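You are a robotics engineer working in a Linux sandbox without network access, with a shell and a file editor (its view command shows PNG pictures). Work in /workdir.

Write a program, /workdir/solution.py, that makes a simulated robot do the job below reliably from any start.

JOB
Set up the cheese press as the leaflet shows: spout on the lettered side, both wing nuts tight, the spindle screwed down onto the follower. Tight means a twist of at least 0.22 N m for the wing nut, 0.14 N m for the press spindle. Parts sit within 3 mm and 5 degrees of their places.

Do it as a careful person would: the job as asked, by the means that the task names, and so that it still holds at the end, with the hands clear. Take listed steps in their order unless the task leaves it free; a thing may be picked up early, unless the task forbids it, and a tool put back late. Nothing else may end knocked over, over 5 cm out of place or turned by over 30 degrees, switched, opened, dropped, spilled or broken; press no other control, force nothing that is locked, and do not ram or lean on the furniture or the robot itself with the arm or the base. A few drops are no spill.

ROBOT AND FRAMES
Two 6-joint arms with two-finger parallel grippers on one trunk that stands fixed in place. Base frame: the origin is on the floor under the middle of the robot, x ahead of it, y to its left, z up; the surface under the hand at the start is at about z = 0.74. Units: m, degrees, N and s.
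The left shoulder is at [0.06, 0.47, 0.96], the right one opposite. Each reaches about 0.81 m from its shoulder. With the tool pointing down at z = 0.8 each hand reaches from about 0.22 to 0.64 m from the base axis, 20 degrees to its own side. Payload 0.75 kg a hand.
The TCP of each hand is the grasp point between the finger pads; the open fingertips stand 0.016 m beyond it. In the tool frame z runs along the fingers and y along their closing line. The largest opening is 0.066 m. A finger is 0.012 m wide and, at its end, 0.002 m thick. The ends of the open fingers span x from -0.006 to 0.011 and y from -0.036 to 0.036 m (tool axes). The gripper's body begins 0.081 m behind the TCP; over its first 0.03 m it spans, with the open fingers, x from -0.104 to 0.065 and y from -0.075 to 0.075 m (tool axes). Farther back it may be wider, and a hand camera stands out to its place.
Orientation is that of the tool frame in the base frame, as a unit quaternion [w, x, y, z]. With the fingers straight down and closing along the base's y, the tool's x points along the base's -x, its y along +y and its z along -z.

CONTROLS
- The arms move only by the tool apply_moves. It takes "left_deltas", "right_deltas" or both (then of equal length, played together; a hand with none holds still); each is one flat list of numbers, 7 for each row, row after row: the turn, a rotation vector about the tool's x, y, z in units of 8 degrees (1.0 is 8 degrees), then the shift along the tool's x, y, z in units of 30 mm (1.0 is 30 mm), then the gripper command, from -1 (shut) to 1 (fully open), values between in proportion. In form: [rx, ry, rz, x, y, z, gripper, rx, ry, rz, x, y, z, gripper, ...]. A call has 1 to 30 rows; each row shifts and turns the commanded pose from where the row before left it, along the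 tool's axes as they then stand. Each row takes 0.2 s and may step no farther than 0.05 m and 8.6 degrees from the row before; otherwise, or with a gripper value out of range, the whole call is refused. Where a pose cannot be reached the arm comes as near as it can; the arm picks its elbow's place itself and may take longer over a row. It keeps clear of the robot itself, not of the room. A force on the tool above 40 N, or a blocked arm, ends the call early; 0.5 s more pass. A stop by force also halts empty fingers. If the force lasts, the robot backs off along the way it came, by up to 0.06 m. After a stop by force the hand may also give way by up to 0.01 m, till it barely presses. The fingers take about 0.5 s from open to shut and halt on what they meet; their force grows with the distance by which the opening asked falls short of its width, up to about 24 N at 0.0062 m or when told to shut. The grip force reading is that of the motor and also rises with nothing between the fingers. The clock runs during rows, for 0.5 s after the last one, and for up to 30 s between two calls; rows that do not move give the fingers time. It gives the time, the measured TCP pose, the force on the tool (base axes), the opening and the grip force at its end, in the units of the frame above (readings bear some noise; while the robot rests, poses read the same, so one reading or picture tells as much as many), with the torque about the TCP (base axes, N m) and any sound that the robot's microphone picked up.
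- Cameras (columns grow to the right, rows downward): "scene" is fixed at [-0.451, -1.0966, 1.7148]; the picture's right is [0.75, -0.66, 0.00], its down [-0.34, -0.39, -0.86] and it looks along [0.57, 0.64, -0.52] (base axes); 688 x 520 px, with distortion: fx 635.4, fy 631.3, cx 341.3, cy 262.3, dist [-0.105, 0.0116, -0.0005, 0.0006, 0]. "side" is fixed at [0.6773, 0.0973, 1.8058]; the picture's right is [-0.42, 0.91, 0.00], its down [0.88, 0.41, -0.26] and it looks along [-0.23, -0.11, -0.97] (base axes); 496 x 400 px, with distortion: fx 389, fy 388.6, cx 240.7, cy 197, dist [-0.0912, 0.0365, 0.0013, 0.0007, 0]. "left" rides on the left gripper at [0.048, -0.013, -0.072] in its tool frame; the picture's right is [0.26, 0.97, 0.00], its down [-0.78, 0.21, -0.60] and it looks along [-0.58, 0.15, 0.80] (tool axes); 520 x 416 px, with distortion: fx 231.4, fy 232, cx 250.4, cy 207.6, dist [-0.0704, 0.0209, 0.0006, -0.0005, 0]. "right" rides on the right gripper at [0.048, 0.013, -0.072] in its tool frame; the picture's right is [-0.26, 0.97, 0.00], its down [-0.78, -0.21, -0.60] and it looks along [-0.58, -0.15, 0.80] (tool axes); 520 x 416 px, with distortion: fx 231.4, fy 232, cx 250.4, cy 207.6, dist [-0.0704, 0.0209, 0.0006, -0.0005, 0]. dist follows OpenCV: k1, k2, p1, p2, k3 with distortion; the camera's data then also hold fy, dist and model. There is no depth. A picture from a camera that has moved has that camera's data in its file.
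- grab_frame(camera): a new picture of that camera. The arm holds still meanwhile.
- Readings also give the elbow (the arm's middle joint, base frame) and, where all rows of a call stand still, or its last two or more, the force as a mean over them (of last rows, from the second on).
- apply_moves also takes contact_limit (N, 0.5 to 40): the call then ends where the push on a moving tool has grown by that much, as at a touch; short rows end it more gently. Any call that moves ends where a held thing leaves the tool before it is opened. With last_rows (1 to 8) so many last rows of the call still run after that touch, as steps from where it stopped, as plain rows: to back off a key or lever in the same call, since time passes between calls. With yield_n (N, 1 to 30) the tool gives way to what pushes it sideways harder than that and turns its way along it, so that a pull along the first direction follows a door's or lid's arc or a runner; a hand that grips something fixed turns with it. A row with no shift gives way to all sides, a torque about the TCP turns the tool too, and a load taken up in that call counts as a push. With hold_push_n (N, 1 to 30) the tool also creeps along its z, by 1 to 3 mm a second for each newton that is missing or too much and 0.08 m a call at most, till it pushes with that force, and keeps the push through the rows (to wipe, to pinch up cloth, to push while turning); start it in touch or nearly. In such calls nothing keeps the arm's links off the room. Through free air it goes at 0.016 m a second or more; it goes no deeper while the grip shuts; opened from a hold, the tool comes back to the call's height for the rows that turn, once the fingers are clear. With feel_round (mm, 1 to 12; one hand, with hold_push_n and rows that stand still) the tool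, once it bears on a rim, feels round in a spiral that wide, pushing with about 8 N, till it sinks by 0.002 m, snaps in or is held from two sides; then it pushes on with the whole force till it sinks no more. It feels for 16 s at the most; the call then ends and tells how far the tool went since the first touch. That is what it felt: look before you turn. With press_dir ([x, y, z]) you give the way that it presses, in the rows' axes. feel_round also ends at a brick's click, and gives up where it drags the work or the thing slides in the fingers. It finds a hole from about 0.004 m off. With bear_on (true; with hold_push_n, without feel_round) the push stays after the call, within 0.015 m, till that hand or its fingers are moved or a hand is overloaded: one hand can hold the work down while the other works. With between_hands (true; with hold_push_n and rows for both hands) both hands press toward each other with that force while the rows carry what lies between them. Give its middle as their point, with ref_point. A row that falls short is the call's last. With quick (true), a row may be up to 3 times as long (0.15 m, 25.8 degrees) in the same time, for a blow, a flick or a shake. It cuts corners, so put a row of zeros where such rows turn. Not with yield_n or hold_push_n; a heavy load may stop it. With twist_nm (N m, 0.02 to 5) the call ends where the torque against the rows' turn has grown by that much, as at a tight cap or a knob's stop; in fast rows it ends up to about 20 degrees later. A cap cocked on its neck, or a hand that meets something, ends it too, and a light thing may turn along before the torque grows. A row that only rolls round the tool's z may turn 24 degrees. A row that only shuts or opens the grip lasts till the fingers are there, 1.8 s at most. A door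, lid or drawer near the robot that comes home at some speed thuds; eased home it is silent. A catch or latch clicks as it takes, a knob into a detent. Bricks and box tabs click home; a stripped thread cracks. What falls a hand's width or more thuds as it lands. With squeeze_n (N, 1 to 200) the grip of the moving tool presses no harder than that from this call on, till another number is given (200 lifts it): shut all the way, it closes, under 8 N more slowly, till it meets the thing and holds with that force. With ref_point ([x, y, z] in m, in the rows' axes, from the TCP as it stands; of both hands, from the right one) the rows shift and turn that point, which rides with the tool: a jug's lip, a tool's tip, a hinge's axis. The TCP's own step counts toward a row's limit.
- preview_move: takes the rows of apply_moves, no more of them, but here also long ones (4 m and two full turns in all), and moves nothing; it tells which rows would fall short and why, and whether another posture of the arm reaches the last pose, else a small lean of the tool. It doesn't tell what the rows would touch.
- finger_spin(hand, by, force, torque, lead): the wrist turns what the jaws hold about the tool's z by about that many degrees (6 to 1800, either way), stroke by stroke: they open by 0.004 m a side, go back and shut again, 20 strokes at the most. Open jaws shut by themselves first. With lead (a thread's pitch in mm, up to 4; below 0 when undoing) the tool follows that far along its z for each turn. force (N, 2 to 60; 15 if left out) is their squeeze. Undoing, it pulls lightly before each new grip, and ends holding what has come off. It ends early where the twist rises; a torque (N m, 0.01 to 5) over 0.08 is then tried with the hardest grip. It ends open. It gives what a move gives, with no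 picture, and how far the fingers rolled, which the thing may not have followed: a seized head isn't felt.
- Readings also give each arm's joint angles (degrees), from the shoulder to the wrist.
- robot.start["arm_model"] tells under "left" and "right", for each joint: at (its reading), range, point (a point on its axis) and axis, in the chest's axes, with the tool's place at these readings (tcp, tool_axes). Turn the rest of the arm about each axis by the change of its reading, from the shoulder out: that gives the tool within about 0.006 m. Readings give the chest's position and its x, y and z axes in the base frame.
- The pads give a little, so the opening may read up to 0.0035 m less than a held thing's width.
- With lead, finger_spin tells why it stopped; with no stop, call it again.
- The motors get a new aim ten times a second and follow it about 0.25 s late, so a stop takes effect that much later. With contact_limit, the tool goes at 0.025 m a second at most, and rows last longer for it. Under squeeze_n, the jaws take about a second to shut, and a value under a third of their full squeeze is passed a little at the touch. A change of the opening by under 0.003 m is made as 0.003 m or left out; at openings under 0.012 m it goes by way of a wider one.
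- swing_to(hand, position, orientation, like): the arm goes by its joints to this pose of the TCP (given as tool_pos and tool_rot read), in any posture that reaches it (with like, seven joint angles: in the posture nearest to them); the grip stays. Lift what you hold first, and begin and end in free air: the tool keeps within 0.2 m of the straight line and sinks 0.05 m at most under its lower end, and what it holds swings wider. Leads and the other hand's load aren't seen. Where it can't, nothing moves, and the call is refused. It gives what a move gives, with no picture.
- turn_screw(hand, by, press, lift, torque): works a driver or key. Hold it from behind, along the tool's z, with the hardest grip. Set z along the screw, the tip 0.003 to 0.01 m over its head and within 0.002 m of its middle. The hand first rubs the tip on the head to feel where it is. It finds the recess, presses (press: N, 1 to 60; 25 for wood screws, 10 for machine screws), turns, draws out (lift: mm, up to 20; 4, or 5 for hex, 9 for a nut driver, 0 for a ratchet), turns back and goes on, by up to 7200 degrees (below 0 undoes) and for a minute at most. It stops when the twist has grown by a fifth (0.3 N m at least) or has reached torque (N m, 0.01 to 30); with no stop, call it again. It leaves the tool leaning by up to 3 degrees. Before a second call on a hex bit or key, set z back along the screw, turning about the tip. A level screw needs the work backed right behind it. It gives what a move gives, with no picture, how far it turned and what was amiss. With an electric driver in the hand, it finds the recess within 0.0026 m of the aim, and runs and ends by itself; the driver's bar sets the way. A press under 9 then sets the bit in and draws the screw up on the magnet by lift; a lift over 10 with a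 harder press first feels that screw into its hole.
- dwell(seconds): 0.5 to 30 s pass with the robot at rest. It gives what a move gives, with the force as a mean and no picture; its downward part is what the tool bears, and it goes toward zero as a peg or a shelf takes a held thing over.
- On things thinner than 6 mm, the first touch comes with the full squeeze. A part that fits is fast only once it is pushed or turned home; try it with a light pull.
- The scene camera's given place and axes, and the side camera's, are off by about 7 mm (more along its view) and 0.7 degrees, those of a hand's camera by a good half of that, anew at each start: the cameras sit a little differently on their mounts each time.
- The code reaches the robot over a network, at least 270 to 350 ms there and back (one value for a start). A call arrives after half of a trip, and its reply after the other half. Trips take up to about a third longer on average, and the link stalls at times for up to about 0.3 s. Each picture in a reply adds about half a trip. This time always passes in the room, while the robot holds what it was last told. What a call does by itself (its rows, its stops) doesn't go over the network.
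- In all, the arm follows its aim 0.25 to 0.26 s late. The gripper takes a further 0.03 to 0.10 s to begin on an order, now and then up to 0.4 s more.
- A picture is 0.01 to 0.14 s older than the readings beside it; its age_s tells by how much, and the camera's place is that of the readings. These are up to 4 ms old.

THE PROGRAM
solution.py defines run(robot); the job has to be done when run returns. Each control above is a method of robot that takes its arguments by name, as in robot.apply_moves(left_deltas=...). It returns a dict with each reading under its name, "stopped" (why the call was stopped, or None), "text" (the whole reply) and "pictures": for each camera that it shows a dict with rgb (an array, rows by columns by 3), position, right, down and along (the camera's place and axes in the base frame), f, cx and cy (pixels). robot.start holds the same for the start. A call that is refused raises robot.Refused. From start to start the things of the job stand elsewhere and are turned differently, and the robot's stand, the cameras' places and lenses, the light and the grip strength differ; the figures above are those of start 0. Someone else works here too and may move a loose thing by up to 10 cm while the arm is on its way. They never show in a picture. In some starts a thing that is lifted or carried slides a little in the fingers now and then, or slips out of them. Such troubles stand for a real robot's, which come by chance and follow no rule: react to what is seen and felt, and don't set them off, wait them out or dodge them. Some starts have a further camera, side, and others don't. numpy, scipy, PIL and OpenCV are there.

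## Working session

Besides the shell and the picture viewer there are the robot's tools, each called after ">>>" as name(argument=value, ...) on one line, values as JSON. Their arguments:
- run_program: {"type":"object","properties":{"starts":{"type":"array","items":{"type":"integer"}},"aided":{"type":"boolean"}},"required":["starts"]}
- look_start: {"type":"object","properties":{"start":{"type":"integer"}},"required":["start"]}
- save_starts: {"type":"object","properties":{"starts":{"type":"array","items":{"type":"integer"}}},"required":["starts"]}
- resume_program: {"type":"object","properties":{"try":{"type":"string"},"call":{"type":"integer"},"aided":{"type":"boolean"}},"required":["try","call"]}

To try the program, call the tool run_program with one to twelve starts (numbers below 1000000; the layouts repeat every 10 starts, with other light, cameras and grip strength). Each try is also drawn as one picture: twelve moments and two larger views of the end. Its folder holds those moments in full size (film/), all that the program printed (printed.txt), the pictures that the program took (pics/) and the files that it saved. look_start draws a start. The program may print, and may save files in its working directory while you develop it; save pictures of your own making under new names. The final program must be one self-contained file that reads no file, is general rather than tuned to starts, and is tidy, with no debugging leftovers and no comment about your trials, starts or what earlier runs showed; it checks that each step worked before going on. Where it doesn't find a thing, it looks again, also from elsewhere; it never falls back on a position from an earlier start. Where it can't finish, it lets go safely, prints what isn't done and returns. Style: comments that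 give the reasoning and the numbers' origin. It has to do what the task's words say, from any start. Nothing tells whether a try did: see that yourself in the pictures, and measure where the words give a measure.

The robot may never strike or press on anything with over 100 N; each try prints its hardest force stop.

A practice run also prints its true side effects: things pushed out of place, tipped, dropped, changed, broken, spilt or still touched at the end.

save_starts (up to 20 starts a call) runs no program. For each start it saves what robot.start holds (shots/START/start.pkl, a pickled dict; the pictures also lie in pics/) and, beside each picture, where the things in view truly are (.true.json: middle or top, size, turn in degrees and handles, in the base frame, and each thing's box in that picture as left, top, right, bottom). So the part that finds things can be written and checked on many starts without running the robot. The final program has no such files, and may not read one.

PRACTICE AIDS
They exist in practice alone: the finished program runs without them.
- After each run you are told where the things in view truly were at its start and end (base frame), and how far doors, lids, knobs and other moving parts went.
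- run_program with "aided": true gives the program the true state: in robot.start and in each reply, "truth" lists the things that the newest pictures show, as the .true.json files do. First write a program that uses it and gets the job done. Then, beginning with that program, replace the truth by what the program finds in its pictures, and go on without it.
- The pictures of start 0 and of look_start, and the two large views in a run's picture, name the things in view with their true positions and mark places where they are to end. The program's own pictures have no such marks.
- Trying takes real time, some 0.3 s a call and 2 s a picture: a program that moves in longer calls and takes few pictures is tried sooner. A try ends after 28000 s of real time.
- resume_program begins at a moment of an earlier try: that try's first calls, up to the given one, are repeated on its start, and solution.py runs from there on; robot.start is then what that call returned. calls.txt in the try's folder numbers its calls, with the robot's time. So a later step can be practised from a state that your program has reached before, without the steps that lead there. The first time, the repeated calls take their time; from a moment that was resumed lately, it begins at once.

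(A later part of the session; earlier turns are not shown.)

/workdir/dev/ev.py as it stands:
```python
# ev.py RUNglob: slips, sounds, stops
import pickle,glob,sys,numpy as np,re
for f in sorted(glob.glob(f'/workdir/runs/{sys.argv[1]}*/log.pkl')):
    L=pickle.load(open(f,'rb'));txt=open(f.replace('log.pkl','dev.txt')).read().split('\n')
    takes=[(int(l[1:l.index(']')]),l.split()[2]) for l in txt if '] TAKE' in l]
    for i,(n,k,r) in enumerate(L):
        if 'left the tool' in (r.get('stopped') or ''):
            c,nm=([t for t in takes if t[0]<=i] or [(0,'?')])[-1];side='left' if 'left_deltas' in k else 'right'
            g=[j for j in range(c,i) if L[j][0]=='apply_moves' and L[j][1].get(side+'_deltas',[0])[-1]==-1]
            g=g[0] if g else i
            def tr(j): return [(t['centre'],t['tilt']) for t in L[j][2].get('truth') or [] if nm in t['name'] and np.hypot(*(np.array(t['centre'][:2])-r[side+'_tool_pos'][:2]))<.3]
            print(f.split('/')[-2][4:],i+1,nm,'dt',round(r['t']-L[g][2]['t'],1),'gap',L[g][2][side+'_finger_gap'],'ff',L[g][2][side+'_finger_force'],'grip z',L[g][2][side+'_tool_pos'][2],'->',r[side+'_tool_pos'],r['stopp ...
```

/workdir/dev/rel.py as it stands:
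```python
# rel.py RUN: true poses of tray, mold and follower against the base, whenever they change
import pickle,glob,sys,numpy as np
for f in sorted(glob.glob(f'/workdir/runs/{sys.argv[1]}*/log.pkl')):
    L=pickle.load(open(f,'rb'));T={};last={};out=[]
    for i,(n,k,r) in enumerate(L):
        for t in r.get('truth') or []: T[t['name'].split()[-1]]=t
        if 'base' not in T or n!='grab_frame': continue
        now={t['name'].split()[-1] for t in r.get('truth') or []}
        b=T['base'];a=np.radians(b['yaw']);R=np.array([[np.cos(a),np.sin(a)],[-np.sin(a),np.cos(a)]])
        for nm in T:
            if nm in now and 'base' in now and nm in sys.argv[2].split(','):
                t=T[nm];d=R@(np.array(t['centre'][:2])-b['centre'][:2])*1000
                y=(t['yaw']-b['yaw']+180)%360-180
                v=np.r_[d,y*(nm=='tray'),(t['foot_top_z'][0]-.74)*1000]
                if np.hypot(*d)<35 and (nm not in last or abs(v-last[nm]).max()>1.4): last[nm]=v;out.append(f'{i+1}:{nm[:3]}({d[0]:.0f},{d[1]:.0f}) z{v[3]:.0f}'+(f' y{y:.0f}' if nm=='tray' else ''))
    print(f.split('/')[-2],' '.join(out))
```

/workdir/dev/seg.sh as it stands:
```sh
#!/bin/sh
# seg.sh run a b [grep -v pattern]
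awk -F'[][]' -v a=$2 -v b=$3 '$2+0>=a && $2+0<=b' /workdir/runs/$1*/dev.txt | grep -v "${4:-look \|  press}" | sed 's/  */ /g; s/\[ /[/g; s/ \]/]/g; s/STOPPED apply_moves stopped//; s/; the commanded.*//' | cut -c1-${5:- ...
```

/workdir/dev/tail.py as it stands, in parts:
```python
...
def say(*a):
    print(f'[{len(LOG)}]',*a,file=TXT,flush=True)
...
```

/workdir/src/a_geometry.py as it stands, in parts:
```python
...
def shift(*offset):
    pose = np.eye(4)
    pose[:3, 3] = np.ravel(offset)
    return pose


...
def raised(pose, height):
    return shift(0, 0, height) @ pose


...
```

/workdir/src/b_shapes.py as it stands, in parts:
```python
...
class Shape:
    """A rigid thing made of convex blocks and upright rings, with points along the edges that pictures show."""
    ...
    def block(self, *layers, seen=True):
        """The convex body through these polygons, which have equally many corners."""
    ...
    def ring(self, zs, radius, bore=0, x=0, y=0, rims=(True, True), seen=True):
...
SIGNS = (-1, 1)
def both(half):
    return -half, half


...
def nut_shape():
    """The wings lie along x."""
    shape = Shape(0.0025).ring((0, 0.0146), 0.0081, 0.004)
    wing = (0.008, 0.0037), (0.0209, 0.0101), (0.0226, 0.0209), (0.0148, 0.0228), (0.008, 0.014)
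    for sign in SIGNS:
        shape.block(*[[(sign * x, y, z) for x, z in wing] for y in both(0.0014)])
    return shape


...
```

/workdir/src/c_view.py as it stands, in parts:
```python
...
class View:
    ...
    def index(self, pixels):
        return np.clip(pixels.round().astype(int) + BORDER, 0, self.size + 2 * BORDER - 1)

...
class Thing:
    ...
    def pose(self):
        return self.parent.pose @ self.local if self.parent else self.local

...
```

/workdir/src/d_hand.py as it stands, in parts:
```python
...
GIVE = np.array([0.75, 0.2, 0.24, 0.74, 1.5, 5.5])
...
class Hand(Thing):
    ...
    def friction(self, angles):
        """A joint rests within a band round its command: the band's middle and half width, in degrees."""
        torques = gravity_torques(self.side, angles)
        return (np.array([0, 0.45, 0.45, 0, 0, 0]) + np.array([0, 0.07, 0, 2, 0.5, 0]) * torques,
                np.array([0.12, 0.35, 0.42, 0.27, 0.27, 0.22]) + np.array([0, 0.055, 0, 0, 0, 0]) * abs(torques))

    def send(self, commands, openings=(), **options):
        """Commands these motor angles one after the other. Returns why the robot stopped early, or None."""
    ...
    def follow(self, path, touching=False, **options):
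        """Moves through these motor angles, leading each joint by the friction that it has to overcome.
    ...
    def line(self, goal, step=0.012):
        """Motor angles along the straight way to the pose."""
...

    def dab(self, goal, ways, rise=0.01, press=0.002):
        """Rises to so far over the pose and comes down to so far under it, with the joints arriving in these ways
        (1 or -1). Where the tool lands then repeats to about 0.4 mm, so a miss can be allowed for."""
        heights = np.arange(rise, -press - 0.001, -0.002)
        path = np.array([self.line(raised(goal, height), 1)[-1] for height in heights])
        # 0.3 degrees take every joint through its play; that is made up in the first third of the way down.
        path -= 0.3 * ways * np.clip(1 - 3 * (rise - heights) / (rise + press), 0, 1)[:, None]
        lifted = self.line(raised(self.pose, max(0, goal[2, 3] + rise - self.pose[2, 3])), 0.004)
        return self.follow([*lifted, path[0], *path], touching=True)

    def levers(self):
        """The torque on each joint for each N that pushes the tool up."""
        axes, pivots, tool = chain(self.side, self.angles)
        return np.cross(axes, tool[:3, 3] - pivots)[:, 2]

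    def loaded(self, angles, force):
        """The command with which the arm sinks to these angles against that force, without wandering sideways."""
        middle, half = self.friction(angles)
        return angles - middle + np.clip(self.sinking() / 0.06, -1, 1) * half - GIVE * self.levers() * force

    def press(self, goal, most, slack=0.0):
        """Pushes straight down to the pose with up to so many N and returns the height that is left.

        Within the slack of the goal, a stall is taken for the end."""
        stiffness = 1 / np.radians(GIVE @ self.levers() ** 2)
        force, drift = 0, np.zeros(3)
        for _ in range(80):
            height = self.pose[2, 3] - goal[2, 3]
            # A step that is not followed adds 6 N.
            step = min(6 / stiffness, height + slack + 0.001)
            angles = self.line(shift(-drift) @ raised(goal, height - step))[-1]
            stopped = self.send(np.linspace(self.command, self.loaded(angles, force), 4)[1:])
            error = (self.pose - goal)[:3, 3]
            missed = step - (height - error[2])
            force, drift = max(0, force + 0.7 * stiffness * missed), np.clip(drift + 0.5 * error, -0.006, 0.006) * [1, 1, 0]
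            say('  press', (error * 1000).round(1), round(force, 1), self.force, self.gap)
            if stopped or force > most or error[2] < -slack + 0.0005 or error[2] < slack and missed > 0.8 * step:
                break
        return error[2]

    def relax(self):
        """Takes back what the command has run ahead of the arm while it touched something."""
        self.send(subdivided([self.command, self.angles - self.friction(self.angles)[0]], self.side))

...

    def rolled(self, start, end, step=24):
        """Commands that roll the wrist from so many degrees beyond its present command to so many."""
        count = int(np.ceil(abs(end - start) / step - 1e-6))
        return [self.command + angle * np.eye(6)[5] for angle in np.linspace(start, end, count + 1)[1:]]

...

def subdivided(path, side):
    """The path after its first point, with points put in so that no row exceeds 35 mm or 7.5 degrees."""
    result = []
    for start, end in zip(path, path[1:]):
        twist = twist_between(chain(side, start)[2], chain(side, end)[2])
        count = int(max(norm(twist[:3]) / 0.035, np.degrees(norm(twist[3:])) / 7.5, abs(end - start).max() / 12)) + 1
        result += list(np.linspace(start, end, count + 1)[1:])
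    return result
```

View /workdir/v/o.png

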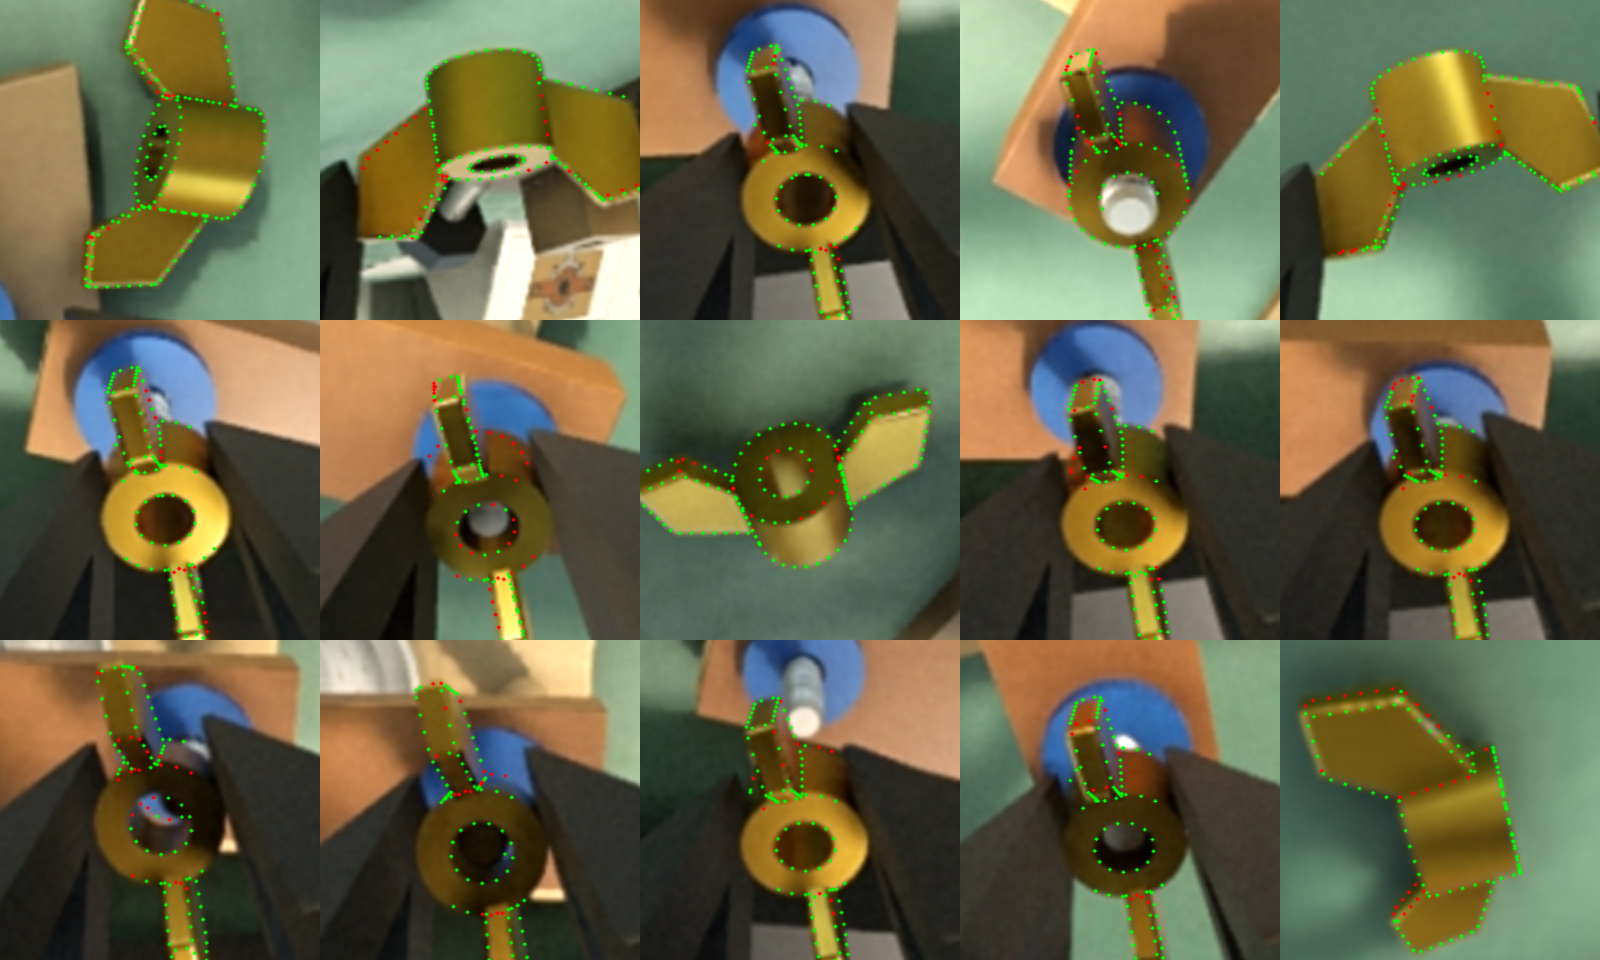

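```bash
cd /workdir
sh dev/seg.sh 021_start33 740 770 "look " 150 | grep "step\|relaxed\|stroke" | cut -c1-120 | head -24; cat dev/off.py dev/lint.py dev/draw.py; cat dev/s1.py | head -40
```

```text
[740] stroke roll 92.5 cmd 93.0 F [-2.2 1.2 0.2] T [-0.02 0.29 0.02] gap 0.0161 [-1.1 0.7 210.8] [52.3 -172. -0.3] TRUE 
[741] stroke roll 92.6 cmd 93.0 F [0.5 2. -0.6] T [-0.02 0.29 0.] gap 0.0161 [-1.1 0.7 210.3] [52.3 -172.1 -0.2] TRUE [0
[742] stroke roll 91.6 cmd 91.6 F [1.7 1.2 1.9] T [-0.23 0.21 0.] gap 0.0161 [-1. 0.7 210.] [53.8 -171.4 -0.2] TRUE [0.2
[743] relaxed roll 91.6 cmd 91.6 F [1.9 1.6 1.7] T [-0.26 0.19 0.] gap 0.0161 [-1. 0.7 210.] [53.8 -171.4 -0.2] TRUE [0.
[744] step roll 93.3 cmd 95.6 F [0.7 0.5 0.4] T [-0.04 -0.03 0.3] gap 0.0161 [-0.9 0.8 210.] [51.3 -172.2 -0.1] TRUE [0.
[745] step roll 97.2 cmd 99.6 F [0.7 0. -0.4] T [-0.13 0.09 0.3] gap 0.0161 [-0.6 1.3 210.1] [45.4 -173.8 -0.2] TRUE [0.
[746] step roll 102.1 cmd 103.6 F [2.8 1.6 0.] T [-0.13 0.09 0.15] gap 0.0161 [-0.5 1.8 210.] [38.3 -175.5 -0.] TRUE [0.
[747] step roll 106.7 cmd 107.6 F [2.2 3. -0.3] T [-0.09 0.07 0.08] gap 0.0157 [-0.2 2.6 209.8] [31.1 -177. -0.5] TRUE [
[748] step roll 110.4 cmd 111.6 F [3. 5.2 0.3] T [0. 0.13 0.12] gap 0.0154 [-0. 3.1 209.9] [25.4 -178. -0.7] TRUE [0.297
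[749] step roll 113.0 cmd 115.6 F [1.7 3. 0.7] T [0.09 -0.02 0.35] gap 0.0154 [-0. 3. 209.9] [21.5 -178.6 -0.6] TRUE [0.
[750] step roll 116.5 cmd 119.6 F [2.9 3.2 0.6] T [0.16 0.07 0.41] gap 0.0154 [0.2 3. 209.9] [16. -179.1 -0.6] TRUE [0.2
[751] step roll 120.0 cmd 123.6 F [1.9 2.9 0.] T [0.18 0.06 0.45] gap 0.0154 [0.4 2.9 209.9] [10.7 -179.6 -0.4] TRUE [0.
[752] step roll 123.6 cmd 127.6 F [2.5 3. 0.6] T [0.24 0.09 0.56] gap 0.0154 [0.5 2.9 209.9] [5.2 -179.8 -0.3] TRUE [0.2
# loads the dev build offline with a kinematic stand-in robot; pictures are blank, so only logic is tested
import sys,os,numpy as np
os.makedirs('/tmp/off',exist_ok=True);os.chdir('/tmp/off')
exec(compile(open('/workdir/solution.py').read(),'solution.py','exec'))
class Fake:
    Refused=KeyError
    def __init__(s): s.start={};s.J=None
    def reply(s):
        r=dict(stopped=None,text='',t=0)
        for h,M in s.pose.items():
            r[h+'_tool_pos']=M[:3,3].tolist();r[h+'_tool_rot']=np.roll(Rotation.from_matrix(M[:3,:3]).as_quat(),1).tolist();q=joint_angles(h,M)
            r[h+'_joint angles']=np.insert(q*JOINT_SIGN[h],2,0).tolist();r[h+'_finger_gap']=s.gap[h];r[h+'_wrist_force']=[0,0,0];r[h+'_ft_torque']=[0,0,0]
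        return r
    def apply_moves(s,**k):
        for hand in s.J.hands:
            h=hand.side
            if h+'_deltas' in k:
                for row in np.reshape(k[h+'_deltas'],(-1,7)):
                    assert norm(row[3:6])*.03<.05 and (norm(row[:3])*8<8.6 or norm(row[:2])<1e-6 and abs(row[2])<=3.0001),row
                    s.cmd[h]=s.cmd[h]@nudged(np.eye(4),np.r_[row[3:6]*.03,np.radians(row[:3]*8)]);s.gap[h]=max(.033*(row[6]+1),s.width)
                if 'feel_round' in k: s.cmd[h]=raised(s.cmd[h],-.008)
                q=joint_angles(h,s.cmd[h]);s.pose[h]=chain(h,q+hand.friction(q)[0])[2]
        return s.reply()
_fr=Hand.friction
Hand.friction=lambda s,a:(_fr(s,a)[0],np.zeros(6)+1e-4)
F=Fake();F.width=0;_load=load_state
def load_state(robot,path):
    J=F.J=_load(robot,path);F.pose={h.side:chain(h.side,h.angles)[2] for h in J.hands};F.cmd={h.side:chain(h.side,h.command)[2] for h in J.hands};F.gap={h.side:h.gap for h in J.hands};return J
class V: pass
def look(s,hand,*a,view=None):
    v=V();v.fits={t:1 for t in s.things};v.hand=hand;v.eye=hand.camera.pose[:3,3];return v
Dev.look=look;_take=Dev.take
def take(s,hand,thing,grasp,*a,**k): F.width=grasp.width;_take(s,hand,thing,grasp,*a,**k)
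Dev.take=take
_drag=Dev.drag
def drag(s,*a): F.width=.006;_drag(s,*a)
Dev.drag=drag
def find(s,hand,thing):
    thing.lost=False
    if thing.name=='nut' and angle_between(thing.pose[:3,2],Z)<40: thing.local=shift(*thing.pose[:2,3],TABLE)@turn(Z,heading(thing.pose[:3,0]))
Dev.find=find
run(F);print(open('dev.txt').read()[-int(sys.argv[1]) if len(sys.argv)>1 else -2500:])
# poor man's pyflakes: undefined global names and unknown attributes
import ast,builtins,sys,symtable
src=open('/workdir/solution.py').read();tree=ast.parse(src);top=symtable.symtable(src,'s','exec')
known={s.get_name() for s in top.get_symbols() if s.is_assigned() or s.is_imported() or s.is_namespace()}|set(dir(builtins));used=set()
def walk(t):
    for s in t.get_symbols():
        if s.is_referenced() and (s.is_global() or t is top):
            used.add(s.get_name())
            if s.get_name() not in known: print('undefined',s.get_name(),'in',t.get_name())
    for c in t.get_children(): walk(c)
walk(top)
stored={n.attr for n in ast.walk(tree) if isinstance(n,ast.Attribute) and isinstance(n.ctx,ast.Store)}|{n.name for n in ast.walk(tree) if isinstance(n,ast.FunctionDef)}|{t.id for c in ast.walk(tree) if isinstance(c,ast.ClassDef) for n in c.body if isinstance(n,ast.Assign) for t in ast.walk(n) if isinstance(t,ast.Name)}
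for n in ast.walk(tree):
    if isinstance(n,ast.Attribute) and isinstance(n.value,ast.Name) and n.value.id in('self','hand','thing','view','J') and n.attr not in stored: print('attr?',n.value.id,n.attr,n.lineno)
if len(sys.argv)>1:
    print('unused',sorted(known-set(dir(builtins))-used))
    loaded={n.attr for n in ast.walk(tree) if isinstance(n,ast.Attribute) and isinstance(n.ctx,ast.Load)}
    print('unused methods',[n.name for c in ast.walk(tree) if isinstance(c,ast.ClassDef) for n in c.body if isinstance(n,ast.FunctionDef) and n.name not in loaded and n.name[0]!='_'])
def overlay(view,bodies,tips=(),s=2,gain=1.2):
    im=cv2.resize(np.clip(view.image[:,:,::-1]*gain,0,255).astype(np.uint8),None,fx=s,fy=s,interpolation=cv2.INTER_CUBIC)
    for k,(m,M) in enumerate(bodies):
        P,uv,n=view.outline(m,M,[b for j,b in enumerate(bodies) if j!=k])
        for p in uv: cv2.circle(im,tuple(((p+.5)*s*16-8).round().astype(int)),12,(255,0,255),-1,cv2.LINE_AA,4)
    for m,M in tips:
        for p in view.outline(m,M,bodies[1:])[1]: cv2.circle(im,tuple(((p+.5)*s*16-8).round().astype(int)),12,(0,255,255),-1,cv2.LINE_AA,4)
    m=cv2.resize(view.covered.astype(np.uint8),None,fx=s,fy=s,interpolation=0)
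    im[cv2.morphologyEx(m,cv2.MORPH_GRADIENT,np.ones((2,2)))>0]=(0,0,160)
    return im
KIND={'cheese press base':'base','whey tray':'tray','cheese mold':'mold','wooden follower':'follower','crossbar':'crossbar','pillar tube':'tube','press washer':'washer','wing nut':'nut','press spindle':'spindle','press parts board':'board','cheese press leaflet':'leaflet'}
def truth_pose(t):
    M=shift(t['centre'][0],t['centre'][1],t['foot_top_z'][0])@turn(Z,t['yaw'])
    return M@shift(0,.0215,0) if 'tray' in t['name'] else M@shift(0,-.0965,0) if 'leaflet' in t['name'] else M
import sys,os,glob
os.makedirs('/tmp/off',exist_ok=True);os.chdir('/tmp/off')
exec(compile(open('/workdir/solution.py').read(),'solution.py','exec'))
for k in range(20,30):
    J=load_state(None,f'/workdir/runs/013_start{k}/survey.state')
    L=pickle.load(open(f'/workdir/runs/013_start{k}/log.pkl','rb'))
    T={}
    for n,a,r in L[:40]:
        for t in r.get('truth') or []:
            if KIND[t['name']] in('nut','spindle'): T[tuple(np.round(t['centre'][:2],2))]=t
    for t in J.named('nut')+J.named('spindle'):
        P=t.pose;m=place(P,t.shape.middle);u=min(T.values(),key=lambda u:norm(m-u['centre']))
        out=heading(m[:2]-SHOULDER['right'][:2])
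        print(k,t.name,m.round(3),'d %.2f dl %.2f'%(norm(m[:2]-SHOULDER['right'][:2]),norm(m[:2]-SHOULDER['left'][:2])),'foot az rel %4.0f'%wrapped(heading(-P[:2,2])-out),'tilt %.0f roll %.0f'%(angle_between(P[:3,2],Z),np.degrees(np.arcsin(P[2,0]))),'| true',u['tilt'],u['foot_top_z'],u['centre'][2],round(1000*norm(m-u['centre'])))
```

```bash
cd /workdir; cp -r src /workdir/dev/src_021; python3 - <<'E'
import re
def sub(f,a,b,n=1):
    s=open(f).read();assert a in s,(f,a);open(f,'w').write(s.replace(a,b,n))
sub('src/b_shapes.py',"""    shape = Shape(0.0025).ring((0, 0.0146), 0.0081, 0.004)
    wing = (0.008, 0.0037), (0.0209, 0.0101), (0.0226, 0.0209), (0.0148, 0.0228), (0.008, 0.014)
    for sign in SIGNS:
        shape.block(*[[(sign * x, y, z) for x, z in wing] for y in both(0.0014)])""",
"""    shape = Shape(0.0025).ring((0, 0.014), 0.0085, 0.00415)
    wing = (0.0084, 0.0031), (0.0206, 0.0094), (0.0225, 0.021), (0.0144, 0.0222), (0.0084, 0.0146)
    for sign in SIGNS:
        shape.block(*[[(sign * x, y, z) for x, z in wing] for y in both(0.0015)])""")
s=open('src/d_hand.py').read()
a=s.index('    def dab(');b=s.index('    def levers(')
s=s[:a]+'''    def dab(self, goal, ways, rise):
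        """Rises to so far over the pose and comes down to it, with the joints arriving in these ways (1 or -1).

        Where the tool lands then repeats to about 0.4 mm, so a miss can be allowed for."""
        heights = np.linspace(rise, 0, int(rise / 0.002) + 1)
        path = np.array([self.line(raised(goal, height), 1)[-1] for height in heights])
        # 0.3 degrees take every joint through its play; that is made up in the first third of the way down.
        path -= 0.3 * ways * np.clip(3 * heights / rise - 2, 0, 1)[:, None]
        lifted = self.line(raised(self.pose, max(0, goal[2, 3] + rise - self.pose[2, 3])), 0.004)
        return self.follow([*lifted, path[0], *path], touching=True)

'''+s[b:]
a=s.index('    def press(');b=s.index('    def relax(')
s=s[:a]+'''    def press(self, goal, most, slack=0.0):
        """Goes on straight down to the pose, pushing with up to about so many N; returns the height that is left.

        Within the slack of the goal, a stall is taken for the end."""
        stiffness = 1 / np.radians(GIVE @ self.levers() ** 2)
        lead = self.command - self.loaded(self.angles, 0)
        force, drift = 0, np.zeros(3)
        for _ in range(80):
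            height = self.pose[2, 3] - goal[2, 3]
            # A step that is not followed adds 6 N at the most.
            step = min(min(most, 6) / stiffness, height + slack + 0.001)
            angles = self.line(shift(-drift) @ raised(goal, height - step))[-1]
            stopped = self.send(np.linspace(self.command, self.loaded(angles, force) + lead, 4)[1:])
            error = (self.pose - goal)[:3, 3]
            missed = step - (height - error[2])
            force, drift = max(0, force + 0.7 * stiffness * missed), np.clip(drift + 0.5 * error, -0.006, 0.006) * [1, 1, 0]
            say('  press', (error * 1000).round(1), round(force, 1), self.force, self.gap)
            # The force reading holds up to 6 N of the joints' friction.
            if stopped or max(force, self.force[2] - 6) > most or error[2] < (slack if missed > 0.8 * step else 0.0005 - slack):
                break
        return error[2]

'''+s[b:]
a=s.index('    def rolled(');b=s.index('def subdivided(')
s=s[:a]+'''    def rolled(self, start, end, step):
        """Commands that roll the wrist from one angle to another, in rows of so many degrees."""
        count = max(1, int(np.ceil(abs(end - start) / step - 1e-6)))
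        return [np.r_[self.command[:5], angle] for angle in np.linspace(start, end, count + 1)[1:]]

    def stroke(self, start, end, opening):
        """Lets go, rolls back to the start, grips again and rolls forward till the end or till the twist rises.

        A stop comes 0.25 s late, so the way forward is slow."""
        back = self.rolled(self.command[5], start, 24)
        # The wrist is two rows late; a row that only works the fingers lasts till they are there.
        self.opening = 0
        return self.send([self.command, *back, *back[-1:] * 2, *self.rolled(start, end, 12)],
                         [opening] * (len(back) + 2), twist_nm=0.1)


'''+s[b:]
open('src/d_hand.py','w').write(s)
E
grep -n "stopped = self.reply" -B6 -A8 src/d_hand.py | head -30
```

```text
100-            rows.append([*np.degrees(step[3:]) / 8, *step[:3] / 0.03, 2 * opening / FULL_GAP - 1])
101-            last = pose
102-        for first in range(0, len(rows), 30):
103-            deltas = np.clip(rows[first:first + 30], -9, [9] * 6 + [1]).ravel().tolist()
104-            self.reply = self.robot.apply_moves(**{self.side + '_deltas': deltas}, **options)
105-            self.take(self.reply)
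106:            stopped = self.reply['stopped']
107-            self.command = self.angles - self.friction(self.angles)[0] if stopped else commands[first:first + 30][-1]
108-            if self.held and self.gap < self.grasp.width / 2:
109-                self.held.lost = True
110-                raise Trouble(f'the {self.held.name} slipped out of the fingers')
111-            if stopped:
112-                return stopped
113-        return None
114-
```

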